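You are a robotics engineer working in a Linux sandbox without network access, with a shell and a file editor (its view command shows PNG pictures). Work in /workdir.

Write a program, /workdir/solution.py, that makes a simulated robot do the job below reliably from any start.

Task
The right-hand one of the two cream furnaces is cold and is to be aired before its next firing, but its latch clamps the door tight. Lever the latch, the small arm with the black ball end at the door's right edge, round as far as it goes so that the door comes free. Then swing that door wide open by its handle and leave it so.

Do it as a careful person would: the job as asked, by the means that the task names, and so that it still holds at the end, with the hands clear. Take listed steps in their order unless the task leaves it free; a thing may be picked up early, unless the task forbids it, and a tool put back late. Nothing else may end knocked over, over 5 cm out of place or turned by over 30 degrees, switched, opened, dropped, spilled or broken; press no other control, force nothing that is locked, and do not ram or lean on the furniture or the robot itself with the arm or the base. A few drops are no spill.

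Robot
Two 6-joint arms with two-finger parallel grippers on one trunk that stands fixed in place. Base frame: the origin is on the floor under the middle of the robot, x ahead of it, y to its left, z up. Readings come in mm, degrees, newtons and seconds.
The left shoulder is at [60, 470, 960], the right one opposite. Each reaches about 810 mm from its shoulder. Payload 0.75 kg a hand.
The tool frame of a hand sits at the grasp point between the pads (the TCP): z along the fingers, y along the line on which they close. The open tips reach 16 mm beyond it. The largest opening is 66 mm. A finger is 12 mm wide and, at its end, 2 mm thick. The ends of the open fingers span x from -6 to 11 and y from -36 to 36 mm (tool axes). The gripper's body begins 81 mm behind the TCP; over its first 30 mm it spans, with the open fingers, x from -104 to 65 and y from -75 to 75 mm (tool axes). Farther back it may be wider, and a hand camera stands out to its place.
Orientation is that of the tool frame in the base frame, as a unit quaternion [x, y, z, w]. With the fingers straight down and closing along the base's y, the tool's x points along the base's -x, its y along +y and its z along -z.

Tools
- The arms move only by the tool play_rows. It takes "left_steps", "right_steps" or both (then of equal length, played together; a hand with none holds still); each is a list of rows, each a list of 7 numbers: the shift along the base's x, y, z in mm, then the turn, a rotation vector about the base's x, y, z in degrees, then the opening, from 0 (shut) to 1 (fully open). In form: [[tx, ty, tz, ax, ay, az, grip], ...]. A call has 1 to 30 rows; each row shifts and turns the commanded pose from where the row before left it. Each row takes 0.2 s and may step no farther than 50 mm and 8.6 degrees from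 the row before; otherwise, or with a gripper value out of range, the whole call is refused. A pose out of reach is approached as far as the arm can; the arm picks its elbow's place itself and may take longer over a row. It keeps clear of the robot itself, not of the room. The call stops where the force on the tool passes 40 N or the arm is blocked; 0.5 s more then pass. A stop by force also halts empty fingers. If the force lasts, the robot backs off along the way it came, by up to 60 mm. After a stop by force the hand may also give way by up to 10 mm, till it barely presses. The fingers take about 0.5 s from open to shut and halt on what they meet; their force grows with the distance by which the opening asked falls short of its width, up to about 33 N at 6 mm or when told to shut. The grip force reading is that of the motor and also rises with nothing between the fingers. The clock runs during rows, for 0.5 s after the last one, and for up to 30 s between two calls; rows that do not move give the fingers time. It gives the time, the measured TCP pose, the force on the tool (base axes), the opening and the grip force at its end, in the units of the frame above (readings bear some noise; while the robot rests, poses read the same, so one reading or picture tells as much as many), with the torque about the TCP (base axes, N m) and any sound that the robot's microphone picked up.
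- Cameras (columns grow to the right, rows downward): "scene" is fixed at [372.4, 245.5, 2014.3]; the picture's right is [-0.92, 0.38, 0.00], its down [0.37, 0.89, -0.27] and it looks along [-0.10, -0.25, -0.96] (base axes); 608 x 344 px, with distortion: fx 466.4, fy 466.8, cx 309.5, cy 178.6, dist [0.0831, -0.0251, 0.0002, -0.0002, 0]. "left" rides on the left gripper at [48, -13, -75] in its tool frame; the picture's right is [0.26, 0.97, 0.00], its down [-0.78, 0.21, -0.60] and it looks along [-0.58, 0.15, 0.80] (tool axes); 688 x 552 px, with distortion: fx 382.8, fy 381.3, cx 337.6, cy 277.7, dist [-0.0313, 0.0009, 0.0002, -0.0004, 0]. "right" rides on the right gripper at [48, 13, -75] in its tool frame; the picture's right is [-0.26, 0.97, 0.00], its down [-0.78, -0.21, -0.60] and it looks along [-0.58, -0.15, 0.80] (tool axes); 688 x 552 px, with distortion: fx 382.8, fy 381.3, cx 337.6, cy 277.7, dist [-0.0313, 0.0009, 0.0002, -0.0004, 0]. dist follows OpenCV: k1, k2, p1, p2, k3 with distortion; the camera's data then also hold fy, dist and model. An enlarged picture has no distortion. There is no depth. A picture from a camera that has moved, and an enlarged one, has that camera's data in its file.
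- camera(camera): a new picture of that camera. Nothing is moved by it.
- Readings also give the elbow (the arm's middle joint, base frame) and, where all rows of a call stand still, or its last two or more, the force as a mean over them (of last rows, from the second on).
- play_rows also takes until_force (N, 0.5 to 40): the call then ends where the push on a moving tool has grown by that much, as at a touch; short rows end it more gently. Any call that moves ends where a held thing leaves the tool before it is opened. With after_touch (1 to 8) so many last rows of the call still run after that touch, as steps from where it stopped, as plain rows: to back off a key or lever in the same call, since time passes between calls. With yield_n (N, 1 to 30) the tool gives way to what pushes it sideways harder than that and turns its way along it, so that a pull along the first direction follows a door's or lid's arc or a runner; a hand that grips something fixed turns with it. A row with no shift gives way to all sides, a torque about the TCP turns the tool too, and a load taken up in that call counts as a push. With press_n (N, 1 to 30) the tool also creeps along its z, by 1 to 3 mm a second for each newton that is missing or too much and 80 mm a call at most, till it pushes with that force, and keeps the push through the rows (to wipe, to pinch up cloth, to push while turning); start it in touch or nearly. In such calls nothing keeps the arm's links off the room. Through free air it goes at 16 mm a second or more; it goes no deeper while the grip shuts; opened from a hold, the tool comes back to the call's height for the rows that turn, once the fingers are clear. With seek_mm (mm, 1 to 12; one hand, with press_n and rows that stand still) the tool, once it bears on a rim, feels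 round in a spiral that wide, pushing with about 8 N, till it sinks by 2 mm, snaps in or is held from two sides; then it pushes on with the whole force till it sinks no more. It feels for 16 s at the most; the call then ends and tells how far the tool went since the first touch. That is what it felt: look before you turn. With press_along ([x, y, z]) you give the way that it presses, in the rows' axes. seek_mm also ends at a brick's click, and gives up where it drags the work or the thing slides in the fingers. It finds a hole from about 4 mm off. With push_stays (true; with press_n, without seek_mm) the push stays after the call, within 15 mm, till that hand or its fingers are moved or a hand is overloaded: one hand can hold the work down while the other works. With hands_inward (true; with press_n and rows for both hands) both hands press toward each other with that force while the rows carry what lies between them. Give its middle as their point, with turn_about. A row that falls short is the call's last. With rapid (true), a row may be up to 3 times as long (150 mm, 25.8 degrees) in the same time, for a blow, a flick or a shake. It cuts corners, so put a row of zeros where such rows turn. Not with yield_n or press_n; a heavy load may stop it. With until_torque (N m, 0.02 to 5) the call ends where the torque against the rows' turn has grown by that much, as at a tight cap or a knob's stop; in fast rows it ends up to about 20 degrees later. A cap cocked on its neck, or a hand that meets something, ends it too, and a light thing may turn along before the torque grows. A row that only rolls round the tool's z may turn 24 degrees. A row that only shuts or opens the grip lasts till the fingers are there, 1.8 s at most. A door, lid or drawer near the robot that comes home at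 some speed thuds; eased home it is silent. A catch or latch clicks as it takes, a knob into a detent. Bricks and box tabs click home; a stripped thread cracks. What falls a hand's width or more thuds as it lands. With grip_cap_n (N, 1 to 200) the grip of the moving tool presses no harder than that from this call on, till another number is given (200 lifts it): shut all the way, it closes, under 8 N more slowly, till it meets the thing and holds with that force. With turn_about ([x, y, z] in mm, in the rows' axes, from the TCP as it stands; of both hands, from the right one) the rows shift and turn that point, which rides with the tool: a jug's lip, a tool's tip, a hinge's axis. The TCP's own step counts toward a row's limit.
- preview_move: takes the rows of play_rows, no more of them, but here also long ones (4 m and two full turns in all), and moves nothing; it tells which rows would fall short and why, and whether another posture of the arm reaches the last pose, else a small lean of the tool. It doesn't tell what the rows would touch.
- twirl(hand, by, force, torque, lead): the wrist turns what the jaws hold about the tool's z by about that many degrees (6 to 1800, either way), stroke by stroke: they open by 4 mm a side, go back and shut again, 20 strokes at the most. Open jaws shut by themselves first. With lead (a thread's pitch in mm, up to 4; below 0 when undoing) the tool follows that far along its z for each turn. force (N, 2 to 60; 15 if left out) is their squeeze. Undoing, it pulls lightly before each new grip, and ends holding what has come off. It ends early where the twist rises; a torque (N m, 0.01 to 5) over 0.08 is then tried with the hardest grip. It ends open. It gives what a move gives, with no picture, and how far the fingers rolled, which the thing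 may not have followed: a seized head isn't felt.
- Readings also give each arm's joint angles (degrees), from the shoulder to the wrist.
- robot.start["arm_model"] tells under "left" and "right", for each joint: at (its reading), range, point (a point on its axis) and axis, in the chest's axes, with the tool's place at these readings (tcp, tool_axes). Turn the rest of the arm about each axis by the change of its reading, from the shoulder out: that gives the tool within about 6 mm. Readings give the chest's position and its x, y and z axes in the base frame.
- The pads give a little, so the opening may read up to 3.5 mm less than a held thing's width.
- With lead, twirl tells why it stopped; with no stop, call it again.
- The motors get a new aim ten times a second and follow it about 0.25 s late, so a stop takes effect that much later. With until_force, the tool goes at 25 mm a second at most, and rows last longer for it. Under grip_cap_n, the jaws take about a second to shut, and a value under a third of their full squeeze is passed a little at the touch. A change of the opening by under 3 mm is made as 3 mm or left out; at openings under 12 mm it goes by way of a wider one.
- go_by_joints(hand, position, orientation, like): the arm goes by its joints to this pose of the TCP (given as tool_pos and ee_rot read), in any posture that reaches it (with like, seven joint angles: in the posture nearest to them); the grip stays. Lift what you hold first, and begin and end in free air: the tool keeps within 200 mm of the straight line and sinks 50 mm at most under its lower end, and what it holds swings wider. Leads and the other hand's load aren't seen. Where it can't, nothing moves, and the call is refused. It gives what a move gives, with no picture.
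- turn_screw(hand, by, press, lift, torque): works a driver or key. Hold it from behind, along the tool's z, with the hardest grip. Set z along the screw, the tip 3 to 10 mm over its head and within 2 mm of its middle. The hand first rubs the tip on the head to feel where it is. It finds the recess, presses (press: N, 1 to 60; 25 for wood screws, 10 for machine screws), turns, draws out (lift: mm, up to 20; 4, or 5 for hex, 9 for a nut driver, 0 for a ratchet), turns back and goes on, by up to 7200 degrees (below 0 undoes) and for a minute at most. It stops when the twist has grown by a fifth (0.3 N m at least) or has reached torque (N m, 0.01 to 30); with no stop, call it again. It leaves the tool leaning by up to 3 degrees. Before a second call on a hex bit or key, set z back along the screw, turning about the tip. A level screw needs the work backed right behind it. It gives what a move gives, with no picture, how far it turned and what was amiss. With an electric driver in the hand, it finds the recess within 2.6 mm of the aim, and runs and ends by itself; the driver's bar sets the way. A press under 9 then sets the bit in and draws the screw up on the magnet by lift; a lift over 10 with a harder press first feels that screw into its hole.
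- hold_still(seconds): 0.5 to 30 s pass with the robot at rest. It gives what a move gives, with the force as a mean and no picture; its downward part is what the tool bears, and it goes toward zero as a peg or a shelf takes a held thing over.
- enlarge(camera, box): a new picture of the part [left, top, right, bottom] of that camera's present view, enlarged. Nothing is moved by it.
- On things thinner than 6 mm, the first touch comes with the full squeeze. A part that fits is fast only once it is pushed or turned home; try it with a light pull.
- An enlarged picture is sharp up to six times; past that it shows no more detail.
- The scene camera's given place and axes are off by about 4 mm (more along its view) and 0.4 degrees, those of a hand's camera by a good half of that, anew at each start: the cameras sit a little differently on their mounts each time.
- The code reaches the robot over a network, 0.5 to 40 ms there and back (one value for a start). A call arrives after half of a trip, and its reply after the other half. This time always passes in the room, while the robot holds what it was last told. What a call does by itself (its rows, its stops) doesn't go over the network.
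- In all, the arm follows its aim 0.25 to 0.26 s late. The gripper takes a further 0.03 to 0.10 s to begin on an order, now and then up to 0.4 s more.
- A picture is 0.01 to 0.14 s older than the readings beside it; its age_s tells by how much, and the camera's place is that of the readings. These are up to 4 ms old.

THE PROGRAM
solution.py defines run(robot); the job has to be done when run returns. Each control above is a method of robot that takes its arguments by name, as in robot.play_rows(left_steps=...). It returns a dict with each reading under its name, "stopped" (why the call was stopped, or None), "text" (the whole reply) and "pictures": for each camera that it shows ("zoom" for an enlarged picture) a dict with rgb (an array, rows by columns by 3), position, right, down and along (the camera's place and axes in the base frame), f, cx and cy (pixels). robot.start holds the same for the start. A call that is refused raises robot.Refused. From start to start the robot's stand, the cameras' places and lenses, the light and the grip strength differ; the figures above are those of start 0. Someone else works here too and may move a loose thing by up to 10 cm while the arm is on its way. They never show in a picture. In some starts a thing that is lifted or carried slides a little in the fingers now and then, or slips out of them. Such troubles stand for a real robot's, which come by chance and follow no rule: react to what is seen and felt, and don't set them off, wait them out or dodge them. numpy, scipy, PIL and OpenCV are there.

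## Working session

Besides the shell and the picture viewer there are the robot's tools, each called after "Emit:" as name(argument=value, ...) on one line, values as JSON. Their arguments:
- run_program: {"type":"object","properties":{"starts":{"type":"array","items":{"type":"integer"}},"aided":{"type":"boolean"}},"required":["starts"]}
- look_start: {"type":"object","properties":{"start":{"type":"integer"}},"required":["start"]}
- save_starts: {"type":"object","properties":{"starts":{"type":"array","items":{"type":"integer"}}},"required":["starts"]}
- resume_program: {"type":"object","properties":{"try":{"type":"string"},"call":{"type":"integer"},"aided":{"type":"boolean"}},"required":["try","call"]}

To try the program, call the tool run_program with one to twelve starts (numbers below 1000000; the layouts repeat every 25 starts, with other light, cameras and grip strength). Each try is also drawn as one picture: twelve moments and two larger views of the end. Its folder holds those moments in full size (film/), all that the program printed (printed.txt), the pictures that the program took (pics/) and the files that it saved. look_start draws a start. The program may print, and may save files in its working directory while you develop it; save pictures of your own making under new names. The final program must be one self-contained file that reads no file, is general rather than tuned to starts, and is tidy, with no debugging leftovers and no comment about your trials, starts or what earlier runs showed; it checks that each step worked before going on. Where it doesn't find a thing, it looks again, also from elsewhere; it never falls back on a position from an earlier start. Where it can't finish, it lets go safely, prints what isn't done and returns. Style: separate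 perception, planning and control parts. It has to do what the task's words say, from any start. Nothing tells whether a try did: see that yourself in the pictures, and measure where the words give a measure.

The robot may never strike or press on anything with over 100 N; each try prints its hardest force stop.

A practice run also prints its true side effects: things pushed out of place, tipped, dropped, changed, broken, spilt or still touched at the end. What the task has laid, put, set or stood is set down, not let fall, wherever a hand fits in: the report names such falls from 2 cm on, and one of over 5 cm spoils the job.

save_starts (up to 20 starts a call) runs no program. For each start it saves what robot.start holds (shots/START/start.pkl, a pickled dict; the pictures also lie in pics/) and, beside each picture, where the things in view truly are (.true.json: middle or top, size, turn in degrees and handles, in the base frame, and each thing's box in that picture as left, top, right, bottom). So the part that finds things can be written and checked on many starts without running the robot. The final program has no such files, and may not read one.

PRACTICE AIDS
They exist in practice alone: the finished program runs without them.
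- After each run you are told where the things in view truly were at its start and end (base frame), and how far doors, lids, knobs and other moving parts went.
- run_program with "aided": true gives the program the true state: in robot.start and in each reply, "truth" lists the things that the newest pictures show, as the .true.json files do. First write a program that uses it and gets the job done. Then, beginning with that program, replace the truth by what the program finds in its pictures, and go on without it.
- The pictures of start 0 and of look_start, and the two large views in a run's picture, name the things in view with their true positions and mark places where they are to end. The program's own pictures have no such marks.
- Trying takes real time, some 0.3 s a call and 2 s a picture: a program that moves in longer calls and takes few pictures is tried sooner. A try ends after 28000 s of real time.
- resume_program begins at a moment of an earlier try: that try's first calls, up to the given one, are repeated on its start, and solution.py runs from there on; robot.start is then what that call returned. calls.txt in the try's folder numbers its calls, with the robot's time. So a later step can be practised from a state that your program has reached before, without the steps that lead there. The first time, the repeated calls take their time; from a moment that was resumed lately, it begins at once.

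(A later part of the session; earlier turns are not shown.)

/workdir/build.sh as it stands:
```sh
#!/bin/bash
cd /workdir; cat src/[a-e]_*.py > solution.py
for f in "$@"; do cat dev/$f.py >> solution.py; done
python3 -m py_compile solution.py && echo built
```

Emit:
run_program(starts=[100,101,102,105,106,108,117,119,120,121,122,114], aided=false)

```text
start 100: the program ran to its end; ended at 193 s after 159 calls; force stops 1, the hardest at 40 N; side effects: none; picture: runs/048_start100/film.png
truly, at the start (base frame, mm): right furnace latch middle [552.0, -131.0, 1066.0], turned to -0.0 degrees (shut 0.0, open 120.0); right furnace door middle [596.0, 58.0, 1073.0], turned to 0.0 degrees (shut 0.0, open 110.0); left furnace latch middle [552.0, 403.0, 1066.0], turned to -0.0 degrees (shut 0.0, open 120.0); left furnace door middle [596.0, 592.0, 1073.0], turned to 0.0 degrees (shut 0.0, open 110.0)
truly, at the end (base frame, mm): right furnace latch middle [552.0, -164.0, 1085.0], turned to 120.0 degrees (shut 0.0, open 120.0); right furnace door middle [420.0, 309.0, 1073.0], turned to 110.0 degrees (shut 0.0, open 110.0)
truly, parts that move: right furnace latch turns from 0 (shut) to 120 (open) degrees: -0 at the start, -0 to 120 on the way, 120 at the end; right furnace door turns from 0 (shut) to 110 (open) degrees: 0 at the start, 0 to 110 on the way, 110 at the end; left furnace latch turns from 0 (shut) to 120 (open) degrees: -0 at the start, -0 to -0 on the way, -0 at the end; left furnace door turns from 0 (shut) to 110 (open) degrees: 0 at the start, 0 to 0 on the way, 0 at the end; left furnace controller power switch turns from 0 (shut) to 24 (open) degrees: 24 at the start, 24 to 24 on the way, 24 at the end; left furnace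 controller heat dial turns from 0 (shut) to 120 (open) degrees: 0 at the start, 0 to 0 on the way, 0 at the end; right furnace controller power switch turns from 0 (shut) to 24 (open) degrees: 24 at the start, 24 to 24 on the way, 24 at the end; right furnace controller heat dial turns from 0 (shut) to 120 (open) degrees: 0 at the start, 0 to 0 on the way, 0 at the end
Done: the latch is at 120 degrees and the door stands open at 110.

start 101: the program ran to its end; ended at 204 s after 171 calls; force stops 0; side effects: none; picture: runs/048_start101/film.png
truly, at the start (base frame, mm): right furnace latch middle [502.0, -131.0, 1066.0], turned to -0.0 degrees (shut 0.0, open 120.0); right furnace door middle [546.0, 58.0, 1073.0], turned to 0.0 degrees (shut 0.0, open 110.0); left furnace latch middle [502.0, 403.0, 1066.0], turned to -0.0 degrees (shut 0.0, open 120.0); left furnace door middle [546.0, 592.0, 1073.0], turned to 0.0 degrees (shut 0.0, open 110.0); right furnace controller power switch middle [633.0, -85.0, 1367.0], turned to 24.0 degrees (shut 0.0, open 24.0); right furnace controller heat dial middle [624.0, 15.0, 1366.0], turned to 0.0 degrees (shut 0.0, open 120.0)
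truly, at the end (base frame, mm): right furnace latch middle [502.0, -164.0, 1085.0], turned to 120.0 degrees (shut 0.0, open 120.0); right furnace door middle [370.0, 309.0, 1073.0], turned to 110.0 degrees (shut 0.0, open 110.0); left furnace latch middle [502.0, 403.0, 1066.0], turned to -0.0 degrees (shut 0.0, open 120.0); left furnace door middle [546.0, 592.0, 1073.0], turned to 0.0 degrees (shut 0.0, open 110.0)
truly, parts that move: right furnace latch turns from 0 (shut) to 120 (open) degrees: -0 at the start, -0 to 120 on the way, 120 at the end; right furnace door turns from 0 (shut) to 110 (open) degrees: 0 at the start, 0 to 110 on the way, 110 at the end; left furnace latch turns from 0 (shut) to 120 (open) degrees: -0 at the start, -0 to -0 on the way, -0 at the end; left furnace door turns from 0 (shut) to 110 (open) degrees: 0 at the start, 0 to 0 on the way, 0 at the end; right furnace controller power switch turns from 0 (shut) to 24 (open) degrees: 24 at the start, 24 to 24 on the way, 24 at the end; right furnace controller heat dial turns from 0 (shut) to 120 (open) degrees: 0 at the start, 0 to 0 on the way, 0 at the end; left furnace controller heat dial turns from 0 (shut) to 120 (open) degrees: 0 at the start, 0 to 0 on the way, 0 at the end; left furnace controller power switch turns from 0 (shut) to 24 (open) degrees: 24 at the start, 24 to 24 on the way, 24 at the end
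Done: the latch is at 121 degrees and the door stands open at 109.

start 102: the program ran to its end; ended at 206 s after 174 calls; force stops 0; side effects: none; picture: runs/048_start102/film.png
truly, at the start (base frame, mm): right furnace latch middle [352.0, -81.0, 1066.0], turned to -0.0 degrees (shut 0.0, open 120.0); right furnace door middle [396.0, 108.0, 1073.0], turned to 0.0 degrees (shut 0.0, open 110.0); left furnace latch middle [352.0, 453.0, 1066.0], turned to -0.0 degrees (shut 0.0, open 120.0); left furnace door middle [396.0, 642.0, 1073.0], turned to 0.0 degrees (shut 0.0, open 110.0); right furnace controller start key middle [481.0, 208.0, 1342.0], slid to -0.0 (shut 0.0, open 3.0); right furnace controller stop key middle [481.0, 175.0, 1342.0], slid to -0.0 (shut 0.0, open 3.0)
truly, at the end (base frame, mm): right furnace latch middle [352.0, -114.0, 1085.0], turned to 120.0 degrees (shut 0.0, open 120.0); right furnace door middle [210.0, 315.0, 1073.0], turned to 96.2 degrees (shut 0.0, open 110.0); left furnace latch middle [352.0, 453.0, 1066.0], turned to -0.0 degrees (shut 0.0, open 120.0); left furnace door middle [396.0, 642.0, 1073.0], turned to 0.0 degrees (shut 0.0, open 110.0)
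truly, parts that move: right furnace latch turns from 0 (shut) to 120 (open) degrees: -0 at the start, -0 to 120 on the way, 120 at the end; right furnace door turns from 0 (shut) to 110 (open) degrees: 0 at the start, 0 to 96.2 on the way, 96.2 at the end; left furnace latch turns from 0 (shut) to 120 (open) degrees: -0 at the start, -0 to -0 on the way, -0 at the end; left furnace door turns from 0 (shut) to 110 (open) degrees: 0 at the start, 0 to 0 on the way, 0 at the end; right furnace controller start key slides from 0 (shut) to 3 (open) mm: -0 at the start, -0 to -0 on the way, -0 at the end; right furnace controller stop key slides from 0 (shut) to 3 (open) mm: -0 at the start, -0 to -0 on the way, -0 at the end; right furnace controller heat dial turns from 0 (shut) to 120 (open) degrees: 0 at the start, 0 to 0 on the way, 0 at the end; right furnace controller power switch turns from 0 (shut) to 24 (open) degrees: 24 at the start, 24 to 24 on the way, 24 at the end
Done: the latch is at 120 degrees and the door stands open at 96.

start 105: the program ran to its end; ended at 205 s after 165 calls; force stops 0; side effects: none; picture: runs/048_start105/film.png
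truly, at the start (base frame, mm): right furnace latch middle [552.0, -181.0, 1066.0], turned to -0.0 degrees (shut 0.0, open 120.0); right furnace door middle [596.0, 8.0, 1073.0], turned to 0.0 degrees (shut 0.0, open 110.0); left furnace latch middle [552.0, 353.0, 1066.0], turned to -0.0 degrees (shut 0.0, open 120.0); left furnace door middle [596.0, 542.0, 1073.0], turned to 0.0 degrees (shut 0.0, open 110.0)
truly, at the end (base frame, mm): right furnace latch middle [552.0, -214.0, 1085.0], turned to 120.0 degrees (shut 0.0, open 120.0); right furnace door middle [419.0, 258.0, 1073.0], turned to 109.5 degrees (shut 0.0, open 110.0)
truly, parts that move: right furnace latch turns from 0 (shut) to 120 (open) degrees: -0 at the start, -0 to 120 on the way, 120 at the end; right furnace door turns from 0 (shut) to 110 (open) degrees: 0 at the start, 0 to 110 on the way, 109.5 at the end; left furnace latch turns from 0 (shut) to 120 (open) degrees: -0 at the start, -0 to -0 on the way, -0 at the end; left furnace door turns from 0 (shut) to 110 (open) degrees: 0 at the start, 0 to 0 on the way, 0 at the end; left furnace controller stop key slides from 0 (shut) to 3 (open) mm: -0 at the start, -0 to -0 on the way, -0 at the end; left furnace controller heat dial turns from 0 (shut) to 120 (open) degrees: 0 at the start, 0 to 0 on the way, 0 at the end; left furnace controller start key slides from 0 (shut) to 3 (open) mm: -0 at the start, -0 to -0 on the way, -0 at the end; left furnace controller power switch turns from 0 (shut) to 24 (open) degrees: 24 at the start, 24 to 24 on the way, 24 at the end
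Done: the latch is at 121 degrees and the door stands open at 110.

start 106: the program ran to its end; ended at 199 s after 163 calls; force stops 1, the hardest at 40 N; side effects: none; picture: runs/048_start106/film.png
truly, at the start (base frame, mm): right furnace latch middle [552.0, -131.0, 1066.0], turned to -0.0 degrees (shut 0.0, open 120.0); right furnace door middle [596.0, 58.0, 1073.0], turned to 0.0 degrees (shut 0.0, open 110.0); left furnace latch middle [552.0, 403.0, 1066.0], turned to -0.0 degrees (shut 0.0, open 120.0); left furnace door middle [596.0, 592.0, 1073.0], turned to 0.0 degrees (shut 0.0, open 110.0); left furnace controller power switch middle [683.0, 449.0, 1367.0], turned to 24.0 degrees (shut 0.0, open 24.0)
truly, at the end (base frame, mm): right furnace latch middle [552.0, -164.0, 1085.0], turned to 120.0 degrees (shut 0.0, open 120.0); right furnace door middle [420.0, 309.0, 1073.0], turned to 110.0 degrees (shut 0.0, open 110.0)
truly, parts that move: right furnace latch turns from 0 (shut) to 120 (open) degrees: -0 at the start, -0 to 120 on the way, 120 at the end; right furnace door turns from 0 (shut) to 110 (open) degrees: 0 at the start, 0 to 110 on the way, 110 at the end; left furnace latch turns from 0 (shut) to 120 (open) degrees: -0 at the start, -0 to -0 on the way, -0 at the end; left furnace door turns from 0 (shut) to 110 (open) degrees: 0 at the start, 0 to 0 on the way, 0 at the end; left furnace controller power switch turns from 0 (shut) to 24 (open) degrees: 24 at the start, 24 to 24 on the way, 24 at the end; left furnace controller heat dial turns from 0 (shut) to 120 (open) degrees: 0 at the start, 0 to 0 on the way, 0 at the end; right furnace controller start key slides from 0 (shut) to 3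 (open) mm: -0 at the start, -0 to -0 on the way, -0 at the end; right furnace controller stop key slides from 0 (shut) to 3 (open) mm: -0 at the start, -0 to -0 on the way, -0 at the end
Done: the latch is at 120 degrees and the door stands open at 110.

start 108: the program ran to its end; ended at 207 s after 176 calls; force stops 0; side effects: none; picture: runs/048_start108/film.png
truly, at the start (base frame, mm): right furnace latch middle [352.0, -81.0, 1066.0], turned to -0.0 degrees (shut 0.0, open 120.0); right furnace door middle [396.0, 108.0, 1073.0], turned to 0.0 degrees (shut 0.0, open 110.0); left furnace latch middle [352.0, 453.0, 1066.0], turned to -0.0 degrees (shut 0.0, open 120.0); left furnace door middle [396.0, 642.0, 1073.0], turned to 0.0 degrees (shut 0.0, open 110.0)
truly, at the end (base frame, mm): right furnace latch middle [352.0, -114.0, 1085.0], turned to 120.0 degrees (shut 0.0, open 120.0); right furnace door middle [210.0, 315.0, 1073.0], turned to 96.2 degrees (shut 0.0, open 110.0); left furnace latch middle [352.0, 453.0, 1066.0], turned to -0.0 degrees (shut 0.0, open 120.0); left furnace door middle [396.0, 642.0, 1073.0], turned to 0.0 degrees (shut 0.0, open 110.0)
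truly, parts that move: right furnace latch turns from 0 (shut) to 120 (open) degrees: -0 at the start, -0 to 120 on the way, 120 at the end; right furnace door turns from 0 (shut) to 110 (open) degrees: 0 at the start, 0 to 96.2 on the way, 96.2 at the end; left furnace latch turns from 0 (shut) to 120 (open) degrees: -0 at the start, -0 to -0 on the way, -0 at the end; left furnace door turns from 0 (shut) to 110 (open) degrees: 0 at the start, 0 to 0 on the way, 0 at the end; left furnace controller power switch turns from 0 (shut) to 24 (open) degrees: 24 at the start, 24 to 24 on the way, 24 at the end; right furnace controller start key slides from 0 (shut) to 3 (open) mm: -0 at the start, -0 to -0 on the way, -0 at the end; right furnace controller stop key slides from 0 (shut) to 3 (open) mm: -0 at the start, -0 to -0 on the way, -0 at the end; right furnace controller heat dial turns from 0 (shut) to 120 (open) degrees: 0 at the start, 0 to 0 on the way, 0 at the end
Done: the latch is at 120 degrees and the door stands open at 96.

start 117: the program ran to its end; ended at 209 s after 173 calls; force stops 0; side effects: none; picture: runs/048_start117/film.png
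truly, at the start (base frame, mm): right furnace latch middle [352.0, -81.0, 1066.0], turned to -0.0 degrees (shut 0.0, open 120.0); right furnace door middle [396.0, 108.0, 1073.0], turned to 0.0 degrees (shut 0.0, open 110.0); left furnace latch middle [352.0, 453.0, 1066.0], turned to -0.0 degrees (shut 0.0, open 120.0); left furnace door middle [396.0, 642.0, 1073.0], turned to 0.0 degrees (shut 0.0, open 110.0); left furnace controller power switch middle [483.0, 499.0, 1367.0], turned to 24.0 degrees (shut 0.0, open 24.0); left furnace controller heat dial middle [474.0, 599.0, 1366.0], turned to 0.0 degrees (shut 0.0, open 120.0); left furnace controller stop key middle [481.0, 709.0, 1342.0], slid to -0.0 (shut 0.0, open 3.0); left furnace controller middle [644.0, 634.0, 1360.0], turned -90.0 degrees
truly, at the end (base frame, mm): right furnace latch middle [352.0, -114.0, 1085.0], turned to 120.0 degrees (shut 0.0, open 120.0); right furnace door middle [210.0, 314.0, 1073.0], turned to 95.7 degrees (shut 0.0, open 110.0); left furnace latch middle [352.0, 453.0, 1066.0], turned to -0.0 degrees (shut 0.0, open 120.0); left furnace door middle [396.0, 642.0, 1073.0], turned to 0.0 degrees (shut 0.0, open 110.0); left furnace controller power switch middle [483.0, 499.0, 1367.0], turned to 24.0 degrees (shut 0.0, open 24.0); left furnace controller heat dial middle [474.0, 599.0, 1366.0], turned to 0.0 degrees (shut 0.0, open 120.0); left furnace controller stop key middle [481.0, 709.0, 1342.0], slid to -0.0 (shut 0.0, open 3.0)
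truly, parts that move: right furnace latch turns from 0 (shut) to 120 (open) degrees: -0 at the start, -0 to 120 on the way, 120 at the end; right furnace door turns from 0 (shut) to 110 (open) degrees: 0 at the start, 0 to 95.7 on the way, 95.7 at the end; left furnace latch turns from 0 (shut) to 120 (open) degrees: -0 at the start, -0 to -0 on the way, -0 at the end; left furnace door turns from 0 (shut) to 110 (open) degrees: 0 at the start, 0 to 0 on the way, 0 at the end; left furnace controller power switch turns from 0 (shut) to 24 (open) degrees: 24 at the start, 24 to 24 on the way, 24 at the end; left furnace controller heat dial turns from 0 (shut) to 120 (open) degrees: 0 at the start, 0 to 0 on the way, 0 at the end; left furnace controller stop key slides from 0 (shut) to 3 (open) mm: -0 at the start, -0 to -0 on the way, -0 at the end; right furnace controller start key slides from 0 (shut) to 3 (open) mm: -0 at the start, -0 to -0 on the way, -0 at the end
Done: the latch is at 120 degrees and the door stands open at 96.

start 119: the program ran to its end; ended at 229 s after 191 calls; force stops 0; side effects: none; picture: runs/048_start119/film.png
truly, at the start (base frame, mm): right furnace latch middle [352.0, -81.0, 1066.0], turned to -0.0 degrees (shut 0.0, open 120.0); right furnace door middle [396.0, 108.0, 1073.0], turned to 0.0 degrees (shut 0.0, open 110.0); left furnace latch middle [352.0, 453.0, 1066.0], turned to -0.0 degrees (shut 0.0, open 120.0)
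truly, at the end (base frame, mm): right furnace latch middle [352.0, -114.0, 1085.0], turned to 120.0 degrees (shut 0.0, open 120.0); right furnace door middle [210.0, 316.0, 1073.0], turned to 96.4 degrees (shut 0.0, open 110.0); left furnace latch middle [352.0, 453.0, 1066.0], turned to -0.0 degrees (shut 0.0, open 120.0); left furnace door middle [396.0, 642.0, 1073.0], turned to 0.0 degrees (shut 0.0, open 110.0)
truly, parts that move: right furnace latch turns from 0 (shut) to 120 (open) degrees: -0 at the start, -0 to 120 on the way, 120 at the end; right furnace door turns from 0 (shut) to 110 (open) degrees: 0 at the start, 0 to 96.4 on the way, 96.4 at the end; left furnace latch turns from 0 (shut) to 120 (open) degrees: -0 at the start, -0 to -0 on the way, -0 at the end; left furnace door turns from 0 (shut) to 110 (open) degrees: 0 at the start, 0 to 0 on the way, 0 at the end; right furnace controller start key slides from 0 (shut) to 3 (open) mm: -0 at the start, -0 to -0 on the way, -0 at the end; right furnace controller stop key slides from 0 (shut) to 3 (open) mm: -0 at the start, -0 to -0 on the way, -0 at the end; right furnace controller power switch turns from 0 (shut) to 24 (open) degrees: 24 at the start, 24 to 24 on the way, 24 at the end; right furnace controller heat dial turns from 0 (shut) to 120 (open) degrees: 0 at the start, 0 to 0 on the way, 0 at the end
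Done: the latch is at 120 degrees and the door stands open at 96.

start 120: the simulator could not run this start; take another

start 121: the program ran to its end; ended at 209 s after 171 calls; force stops 11, the hardest at 40 N; side effects: none; picture: runs/048_start121/film.png
truly, at the start (base frame, mm): right furnace latch middle [552.0, -181.0, 1066.0], turned to -0.0 degrees (shut 0.0, open 120.0); right furnace door middle [596.0, 8.0, 1073.0], turned to 0.0 degrees (shut 0.0, open 110.0); left furnace latch middle [552.0, 353.0, 1066.0], turned to -0.0 degrees (shut 0.0, open 120.0); left furnace door middle [596.0, 542.0, 1073.0], turned to 0.0 degrees (shut 0.0, open 110.0); left furnace controller heat dial middle [674.0, 499.0, 1366.0], turned to 0.0 degrees (shut 0.0, open 120.0); left furnace controller power switch middle [683.0, 399.0, 1367.0], turned to 24.0 degrees (shut 0.0, open 24.0); left furnace controller stop key middle [681.0, 609.0, 1342.0], slid to -0.0 (shut 0.0, open 3.0); left furnace controller start key middle [681.0, 642.0, 1342.0], slid to -0.0 (shut 0.0, open 3.0)
truly, at the end (base frame, mm): right furnace latch middle [552.0, -214.0, 1085.0], turned to 120.0 degrees (shut 0.0, open 120.0); right furnace door middle [420.0, 259.0, 1073.0], turned to 110.0 degrees (shut 0.0, open 110.0)
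truly, parts that move: right furnace latch turns from 0 (shut) to 120 (open) degrees: -0 at the start, -0 to 120 on the way, 120 at the end; right furnace door turns from 0 (shut) to 110 (open) degrees: 0 at the start, 0 to 110 on the way, 110 at the end; left furnace latch turns from 0 (shut) to 120 (open) degrees: -0 at the start, -0 to -0 on the way, -0 at the end; left furnace door turns from 0 (shut) to 110 (open) degrees: 0 at the start, 0 to 0 on the way, 0 at the end; left furnace controller heat dial turns from 0 (shut) to 120 (open) degrees: 0 at the start, 0 to 0 on the way, 0 at the end; left furnace controller power switch turns from 0 (shut) to 24 (open) degrees: 24 at the start, 24 to 24 on the way, 24 at the end; left furnace controller stop key slides from 0 (shut) to 3 (open) mm: -0 at the start, -0 to -0 on the way, -0 at the end; left furnace controller start key slides from 0 (shut) to 3 (open) mm: -0 at the start, -0 to -0 on the way, -0 at the end
Done: the latch is at 120 degrees and the door stands open at 110.

start 122: the program ran to its end; ended at 220 s after 178 calls; force stops 0; side effects: none; picture: runs/048_start122/film.png
truly, at the start (base frame, mm): right furnace latch middle [352.0, -81.0, 1066.0], turned to -0.0 degrees (shut 0.0, open 120.0); right furnace door middle [396.0, 108.0, 1073.0], turned to 0.0 degrees (shut 0.0, open 110.0); left furnace latch middle [352.0, 453.0, 1066.0], turned to -0.0 degrees (shut 0.0, open 120.0); left furnace door middle [396.0, 642.0, 1073.0], turned to 0.0 degrees (shut 0.0, open 110.0)
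truly, at the end (base frame, mm): right furnace latch middle [352.0, -114.0, 1085.0], turned to 120.0 degrees (shut 0.0, open 120.0); right furnace door middle [210.0, 318.0, 1073.0], turned to 97.2 degrees (shut 0.0, open 110.0); left furnace latch middle [352.0, 453.0, 1066.0], turned to -0.0 degrees (shut 0.0, open 120.0); left furnace door middle [396.0, 642.0, 1073.0], turned to 0.0 degrees (shut 0.0, open 110.0)
truly, parts that move: right furnace latch turns from 0 (shut) to 120 (open) degrees: -0 at the start, -0 to 120 on the way, 120 at the end; right furnace door turns from 0 (shut) to 110 (open) degrees: 0 at the start, 0 to 97.2 on the way, 97.2 at the end; left furnace latch turns from 0 (shut) to 120 (open) degrees: -0 at the start, -0 to -0 on the way, -0 at the end; left furnace door turns from 0 (shut) to 110 (open) degrees: 0 at the start, 0 to 0 on the way, 0 at the end; right furnace controller start key slides from 0 (shut) to 3 (open) mm: -0 at the start, -0 to -0 on the way, -0 at the end; right furnace controller power switch turns from 0 (shut) to 24 (open) degrees: 24 at the start, 24 to 24 on the way, 24 at the end; right furnace controller stop key slides from 0 (shut) to 3 (open) mm: -0 at the start, -0 to -0 on the way, -0 at the end; right furnace controller heat dial turns from 0 (shut) to 120 (open) degrees: 0 at the start, 0 to 0 on the way, 0 at the end
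Done: the latch is at 120 degrees and the door stands open at 97.

start 114: the program ran to its end; ended at 197 s after 158 calls; force stops 0; side effects: none; picture: runs/048_start114/film.png
truly, at the start (base frame, mm): right furnace latch middle [502.0, -131.0, 1066.0], turned to -0.0 degrees (shut 0.0, open 120.0); right furnace door middle [546.0, 58.0, 1073.0], turned to 0.0 degrees (shut 0.0, open 110.0); left furnace latch middle [502.0, 403.0, 1066.0], turned to -0.0 degrees (shut 0.0, open 120.0); left furnace door middle [546.0, 592.0, 1073.0], turned to 0.0 degrees (shut 0.0, open 110.0)
truly, at the end (base frame, mm): right furnace latch middle [502.0, -164.0, 1085.0], turned to 120.0 degrees (shut 0.0, open 120.0); right furnace door middle [370.0, 309.0, 1073.0], turned to 110.0 degrees (shut 0.0, open 110.0); left furnace latch middle [502.0, 403.0, 1066.0], turned to -0.0 degrees (shut 0.0, open 120.0); left furnace door middle [546.0, 592.0, 1073.0], turned to 0.0 degrees (shut 0.0, open 110.0)
truly, parts that move: right furnace latch turns from 0 (shut) to 120 (open) degrees: -0 at the start, -0 to 120 on the way, 120 at the end; right furnace door turns from 0 (shut) to 110 (open) degrees: 0 at the start, 0 to 110 on the way, 110 at the end; left furnace latch turns from 0 (shut) to 120 (open) degrees: -0 at the start, -0 to -0 on the way, -0 at the end; left furnace door turns from 0 (shut) to 110 (open) degrees: 0 at the start, 0 to 0 on the way, 0 at the end; left furnace controller heat dial turns from 0 (shut) to 120 (open) degrees: 0 at the start, 0 to 0 on the way, 0 at the end; left furnace controller power switch turns from 0 (shut) to 24 (open) degrees: 24 at the start, 24 to 24 on the way, 24 at the end; right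 furnace controller start key slides from 0 (shut) to 3 (open) mm: -0 at the start, -0 to -0 on the way, -0 at the end; right furnace controller power switch turns from 0 (shut) to 24 (open) degrees: 24 at the start, 24 to 24 on the way, 24 at the end
Done: the latch is at 120 degrees and the door stands open at 108.
```

```bash
cd /workdir && ls runs | grep 048; ls -la runs/048_start120 2>/dev/null; ls runs/048_start121 runs/048_start121/pics | head -50; cut -c1-230 runs/048_start121/calls.txt | sed -n 1,400p | grep -n -i "stop\|force" | head -30; head -5 runs/048_start121/calls.txt | cut -c1-300
```

```text
048_start100
048_start101
048_start102
048_start105
048_start106
048_start108
048_start114
048_start117
048_start119
048_start121
048_start122
runs/048_start121:
calls.txt
film
film.png
pics
printed.txt
solution.py

runs/048_start121/pics:
000_left.json
000_left.png
000_right.json
000_right.png
000_scene.json
000_scene.png
019_right.json
019_right.png
022_right.json
022_right.png
028_left.json
028_left.png
034_left.json
034_left.png
045_right.json
045_right.png
046_right.json
046_right.png
049_right.json
049_right.png
051_right.json
051_right.png
053_right.json
053_right.png
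087_right.json
087_right.png
092_right.json
092_right.png
135_left.json
135_left.png
196_right.json
196_right.png
1 1.4 s go_by_joints
2 2.7 s go_by_joints
3 3.9 s go_by_joints
4 5.1 s go_by_joints
5 6.3 s go_by_joints
```

View /workdir/runs/048_start121/film.png

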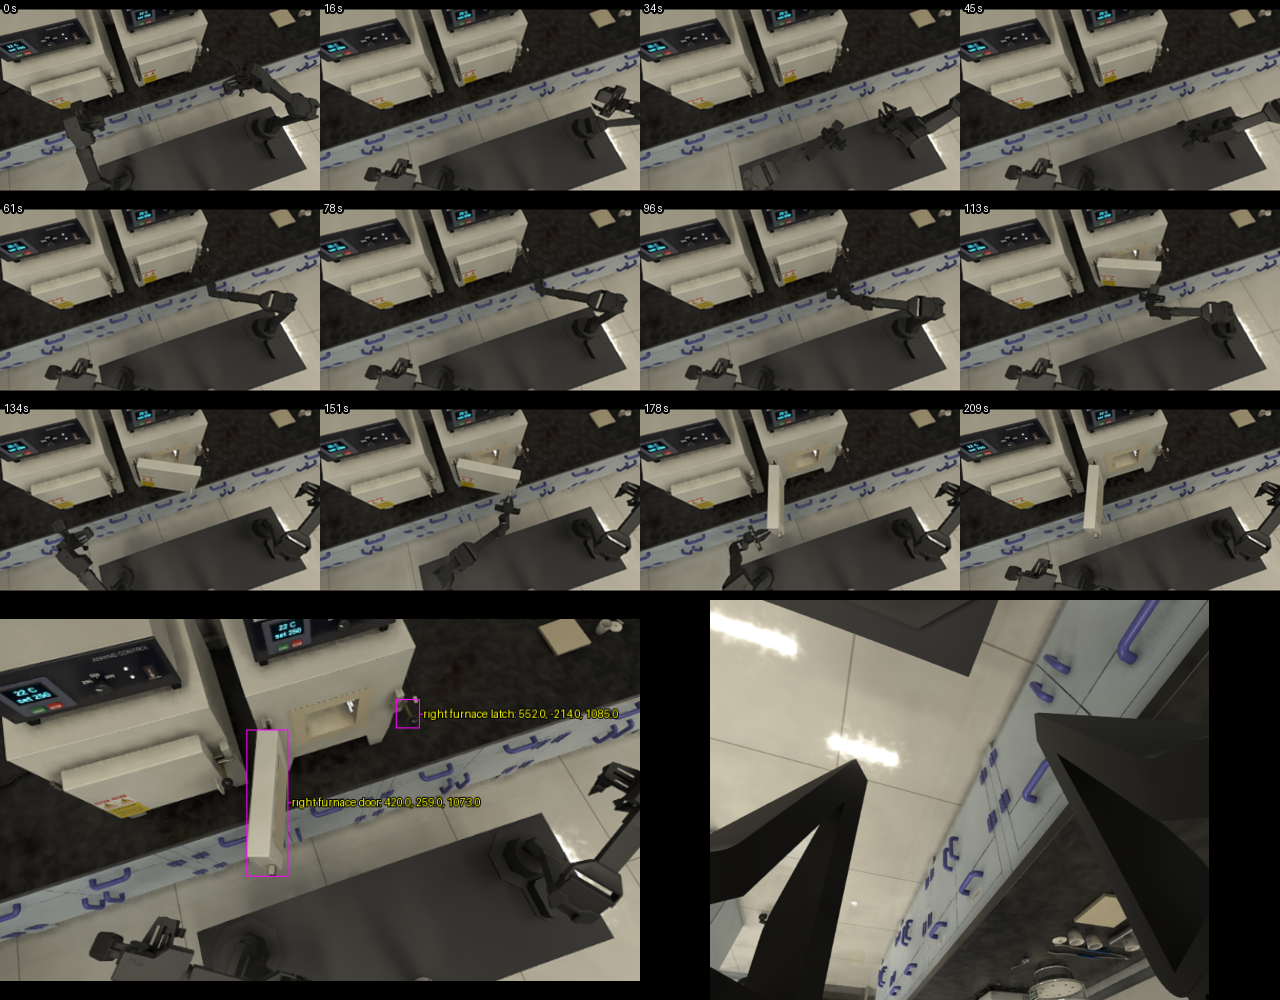

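View /workdir/runs/048_start117/film.png

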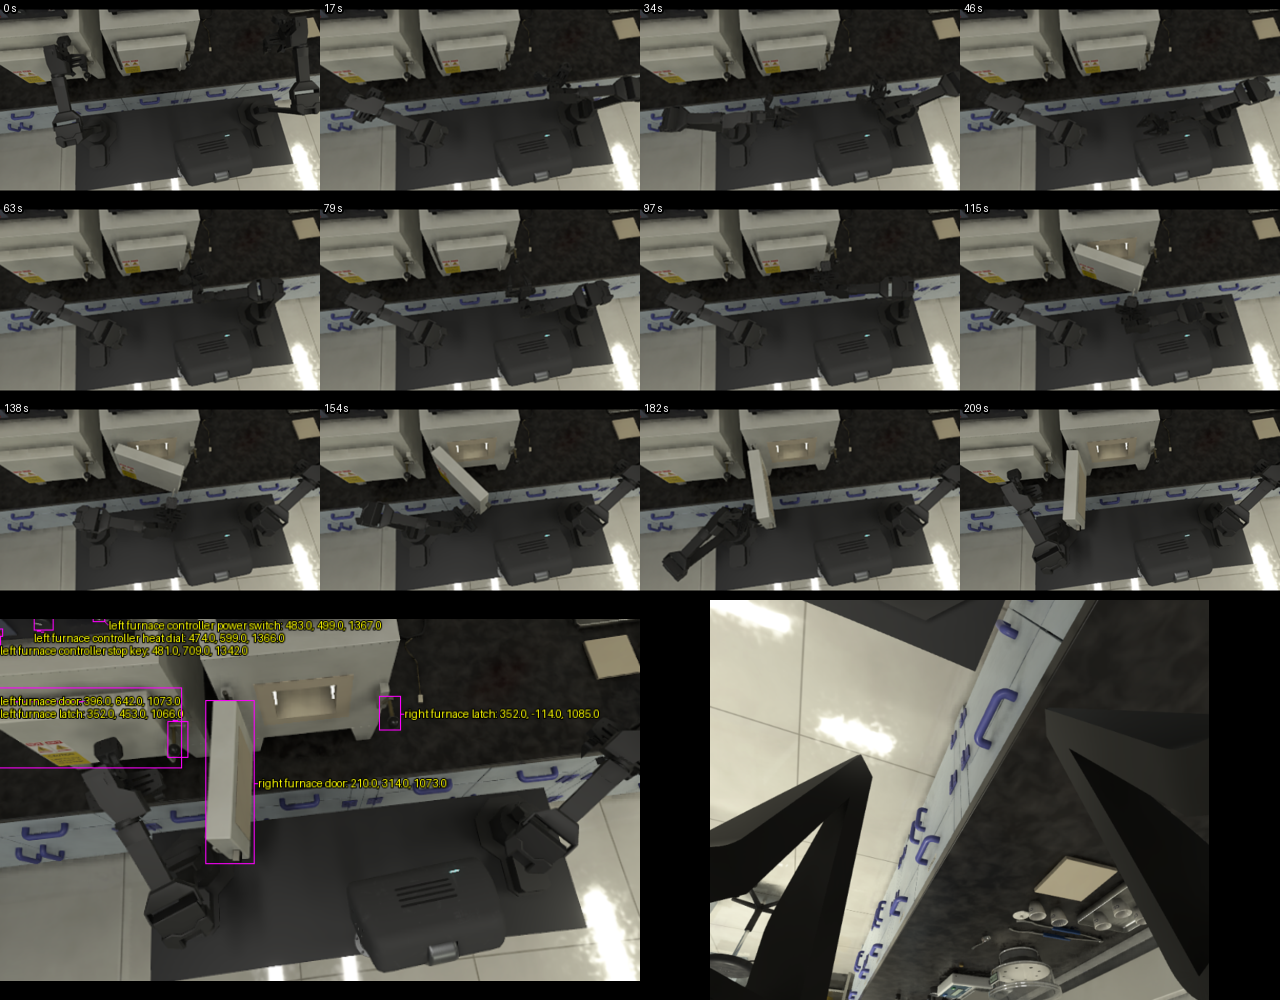

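```bash
cd /workdir && cp solution.py /tmp/final_048.py && ./build.sh hooks
```

```text
built
```

Emit:
run_program(starts=[121,120], aided=true)

```text
start 121: the program ran to its end; ended at 209 s after 172 calls; force stops 6, the hardest at 40 N; side effects: none; picture: runs/049_start121/film.png
truly, at the start (base frame, mm): right furnace latch middle [552.0, -181.0, 1066.0], turned to -0.0 degrees (shut 0.0, open 120.0); right furnace door middle [596.0, 8.0, 1073.0], turned to 0.0 degrees (shut 0.0, open 110.0); left furnace latch middle [552.0, 353.0, 1066.0], turned to -0.0 degrees (shut 0.0, open 120.0); left furnace door middle [596.0, 542.0, 1073.0], turned to 0.0 degrees (shut 0.0, open 110.0); left furnace controller heat dial middle [674.0, 499.0, 1366.0], turned to 0.0 degrees (shut 0.0, open 120.0); left furnace controller power switch middle [683.0, 399.0, 1367.0], turned to 24.0 degrees (shut 0.0, open 24.0); left furnace controller stop key middle [681.0, 609.0, 1342.0], slid to -0.0 (shut 0.0, open 3.0); left furnace controller start key middle [681.0, 642.0, 1342.0], slid to -0.0 (shut 0.0, open 3.0)
truly, at the end (base frame, mm): right furnace latch middle [552.0, -214.0, 1085.0], turned to 120.0 degrees (shut 0.0, open 120.0); right furnace door middle [420.0, 259.0, 1073.0], turned to 110.0 degrees (shut 0.0, open 110.0)
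truly, parts that move: right furnace latch turns from 0 (shut) to 120 (open) degrees: -0 at the start, -0 to 120 on the way, 120 at the end; right furnace door turns from 0 (shut) to 110 (open) degrees: 0 at the start, 0 to 110 on the way, 110 at the end; left furnace latch turns from 0 (shut) to 120 (open) degrees: -0 at the start, -0 to -0 on the way, -0 at the end; left furnace door turns from 0 (shut) to 110 (open) degrees: 0 at the start, 0 to 0 on the way, 0 at the end; left furnace controller heat dial turns from 0 (shut) to 120 (open) degrees: 0 at the start, 0 to 0 on the way, 0 at the end; left furnace controller power switch turns from 0 (shut) to 24 (open) degrees: 24 at the start, 24 to 24 on the way, 24 at the end; left furnace controller stop key slides from 0 (shut) to 3 (open) mm: -0 at the start, -0 to -0 on the way, -0 at the end; left furnace controller start key slides from 0 (shut) to 3 (open) mm: -0 at the start, -0 to -0 on the way, -0 at the end
Done: the latch is at 120 degrees and the door stands open at 110.

start 120: the simulator could not run this start; take another
```

```bash
cd /workdir && ./build.sh && cmp solution.py /tmp/final_048.py && grep -n STOP runs/049_start121/out.txt | cut -c1-60; sed -n '/>> take_ball/,/>> latch_is_round/p' runs/049_start121/out.txt | cut -c1-215
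```

```text
built
60:  r push27.7 t 64.5 p [ 520.9 -179.3 1077.9] lag [  2.4 -
61:  r push28.5 t 66.0 p [ 521.1 -181.4 1080.6] lag [  3.  -
62:  r push28.7 t 67.4 p [ 521.2 -183.9 1083. ] lag [  3.  -
63:  r push26.5 t 68.9 p [ 521.3 -186.9 1085.2] lag [  3.7 -
64:  r push24.1 t 70.3 p [ 521.1 -191.  1087. ] lag [  4.3 -
65:  r push21.2 t 71.8 p [ 521.4 -195.2 1088.3] lag [  3.9 -
>> take_ball
  r  t 46.2 p [ 134.9 -176.6  977.1] lag [0.  4.9 4. ] F [-1.0, -11.9, -1.1] gap 66.0 q [ 94. -17. 129. -32.  59. -24.] L -0.0 D 0.0 
  r  t 47.7 p [120.8 -51.  979.3] lag [2.  5.4 7.4] F [-1.4, -13.3, -0.5] gap 66.0 q [ 82.  -8. 125.   2.  18. -69.] L -0.0 D 0.0 
  r  t 49.2 p [ 277.9   -9.3 1045.4] lag [3.2 1.9 8.6] F [-4.4, -12.2, 0.6] gap 66.0 q [  70.    1.  122.   35.  -23. -112.] L -0.0 D 0.0 
  r  t 50.7 p [ 445.7 -172.6 1055.2] lag [ 2.4 -0.5  6.6] F [-6.5, -12.3, 1.8] gap 66.0 q [  58.   10.  118.   69.  -65. -156.] L -0.0 D 0.0 
FIT 6 match 0.89 door -0.0 latch -0.0 guess -0.0 -0.0 dhandle [ 3.1 -9.3  3.6] drot [-0.3 -0.3 -1.5] at [ 601.3  186.  1064.8]
BALL [14.8 -8.3 78.6] moved [-0.4  0.6 -0. ]
  r  t 53.1 p [ 482.3 -173.4 1062.8] lag [2.9 1.1 6.7] F [-10.0, -11.2, 1.0] gap 66.0 q [  53.   13.  112.   68.  -62. -158.] L -0.0 D 0.0 
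BALL [ 2.5 -1.3 38.5] moved [-0.9 -0.1 -0.3]
  r  t 54.5 p [ 512.7 -172.4 1062.8] lag [2.7 1.  7.2] F [-11.1, -11.0, 1.8] gap 66.0 q [  49.   16.  108.   65.  -60. -158.] L -0.0 D 0.0 
BALL [ 3.6 -1.   7.5] moved [-0.6 -0.1  0.3]
  r  t 55.2 p [ 515.2 -171.7 1061.6] lag [ 2.4 -0.1  9.3] F [-10.1, -9.8, -1.1] gap 66.0 q [  49.   16.  108.   65.  -59. -158.] L -0.0 D 0.0 
BALL [ 4.1 -1.3  5.2] moved [ 0.2  0.4 -0.8]
  r  t 57.0 p [ 515.3 -171.1 1061.1] lag [ 2.2 -0.7  9.8] F [-8.4, -9.4, 1.1] gap 33.1 q [  49.   16.  107.   65.  -58. -158.] L 0.0 D 0.0 
  r push14.0 t 58.0 p [ 515.9 -171.4 1063.2] lag [-1.  -6.8 41.4] F [-7.7, -4.7, -14.5] gap 33.1 q [  49.   16.  107.   65.  -59. -154.] L 3.5 D 0.0 
  r push15.7 t 58.9 p [ 516.3 -171.9 1065.9] lag [ -0.6 -10.2  44.6] F [-3.6, -0.1, -17.2] gap 32.9 q [  49.   16.  107.   65.  -59. -146.] L 8.3 D 0.0 
  r push16.6 t 59.8 p [ 517.6 -172.8 1067.8] lag [ -0.5 -14.   46.5] F [1.6, 7.4, -16.4] gap 32.7 q [  49.   16.  107.   65.  -59. -138.] L 11.4 D 0.0 
  r push18.3 t 60.7 p [ 518.8 -174.3 1068.2] lag [ -0.6 -17.6  50.9] F [2.5, 7.8, -17.8] gap 31.7 q [  48.   16.  107.   64.  -59. -130.] L 13.1 D 0.0 
  r push21.9 t 61.4 p [ 519.9 -175.2 1069.4] lag [ -0.8 -22.3  57.8] F [3.9, 13.0, -22.9] gap 31.3 q [  48.   16.  107.   64.  -59. -125.] L 15.3 D 0.0 
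  r push24.4 t 62.5 p [ 520.6 -176.  1071.5] lag [ -0.2 -27.8  61.3] F [4.9, 17.4, -24.0] gap 30.8 q [  48.   16.  106.   64.  -59. -119.] L 19.9 D 0.0 
  r push25.8 t 63.4 p [ 521.1 -177.5 1074.5] lag [  0.9 -33.2  60.8] F [8.0, 26.3, -23.8] gap 30.6 q [  48.   16.  106.   64.  -60. -111.] L 27.4 D 0.0 
  r push27.7 t 64.5 p [ 520.9 -179.3 1077.9] lag [  2.4 -39.2  62.1] F [0.7, 0.2, -1.3] gap 30.6 q [  48.   16.  106.   64.  -60. -102.] L 36.5 D 0.0 STOP stopped in row 2 (right hand): the force on the tool passed 
  r push28.5 t 66.0 p [ 521.1 -181.4 1080.6] lag [  3.  -43.4  62. ] F [0.8, 0.9, -0.8] gap 30.6 q [ 48.  15. 107.  64. -60. -94.] L 43.9 D 0.0 STOP stopped in row 4 (right hand): the force on the tool passed its li
  r push28.7 t 67.4 p [ 521.2 -183.9 1083. ] lag [  3.  -45.2  61.3] F [0.2, -0.5, -0.1] gap 30.4 q [ 48.  15. 107.  64. -60. -87.] L 51.2 D 0.0 STOP stopped in row 4 (right hand): the force on the tool passed its l
  r push26.5 t 68.9 p [ 521.3 -186.9 1085.2] lag [  3.7 -44.5  53.8] F [0.8, -0.9, -1.0] gap 30.4 q [ 47.  14. 107.  64. -60. -79.] L 59.1 D 0.0 STOP stopped in row 4 (right hand): the force on the tool passed its l
  r push24.1 t 70.3 p [ 521.1 -191.  1087. ] lag [  4.3 -42.1  46. ] F [1.3, 1.6, -0.8] gap 30.4 q [ 47.  13. 108.  63. -59. -70.] L 68.0 D 0.0 STOP stopped in row 4 (right hand): the force on the tool passed its li
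  r push21.2 t 71.8 p [ 521.4 -195.2 1088.3] lag [  3.9 -39.   37.7] F [2.1, -1.6, -0.7] gap 30.4 q [ 46.  12. 108.  63. -58. -60.] L 77.7 D 0.0 STOP stopped in row 3 (right hand): the force on the tool passed its l
  r push17.8 t 73.1 p [ 521.9 -200.6 1088.7] lag [  3.3 -33.7  27.4] F [11.0, 30.7, -13.4] gap 30.4 q [ 46.  12. 109.  63. -57. -50.] L 87.9 D 0.0 
  r push12.5 t 74.0 p [ 521.9 -205.9 1088.5] lag [  2.3 -25.   10.4] F [21.2, 32.9, -3.9] gap 30.4 q [ 45.  11. 110.  63. -57. -38.] L 98.7 D 0.0 
  r push10.2 t 74.9 p [ 521.9 -210.5 1087.3] lag [  0.7 -17.7  -2.3] F [21.8, 28.3, 2.5] gap 30.4 q [ 45.  11. 111.  62. -57. -27.] L 109.2 D 0.0 
  r push8.5 t 75.8 p [ 521.8 -214.4 1085.2] lag [ -0.8 -12.8  -3.9] F [21.9, 23.5, 3.6] gap 30.1 q [ 44.  10. 112.  62. -56. -17.] L 119.2 D 0.0 
  r push7.2 t 76.8 p [ 521.2 -214.  1084.1] lag [ -1.6 -12.9  -6. ] F [26.3, 23.9, 3.8] gap 30.6 q [ 44.  10. 112.  62. -56.  -8.] L 120.0 D 0.0 
  r push7.4 t 77.5 p [ 521.  -213.5 1083.9] lag [ -1.3 -13.7  -6.3] F [27.1, 26.0, 6.6] gap 30.6 q [ 44.  10. 112.  61. -56.  -5.] L 120.0 D 0.0 
>> release 66.0 70.0
HELD 7
BALL [ 0.7 -1.7 -1.3] moved [-1.3 -0.7 -1.7]
  r push0.0 t 78.5 p [ 520.9 -213.2 1084.1] lag [-0.3 -0.8  6.8] F [0.7, -5.2, -5.3] gap 30.6 q [ 44.  10. 112.  63. -56.  -6.] L 120.0 D 0.0 
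  r  t 80.0 p [ 521.  -214.5 1085.2] lag [-0.3  0.6  5.7] F [-3.6, -7.6, -3.1] gap 65.5 q [ 44.  10. 112.  63. -56.  -7.] L 120.0 D 0.0 
  r  t 81.3 p [ 488.8 -209.9 1082.5] lag [-3.3 -2.2  7.3] F [11.7, 11.3, -3.2] gap 65.5 q [ 48.   7. 116.  64. -60.  -7.] L 120.0 D 0.0 
  r  t 82.6 p [ 451.6 -211.3 1085.6] lag [-4.1 -2.9  5.8] F [11.3, 11.9, -3.7] gap 65.5 q [ 53.   3. 121.  68. -64.  -7.] L 120.0 D 0.0 
>> latch_is_round
```

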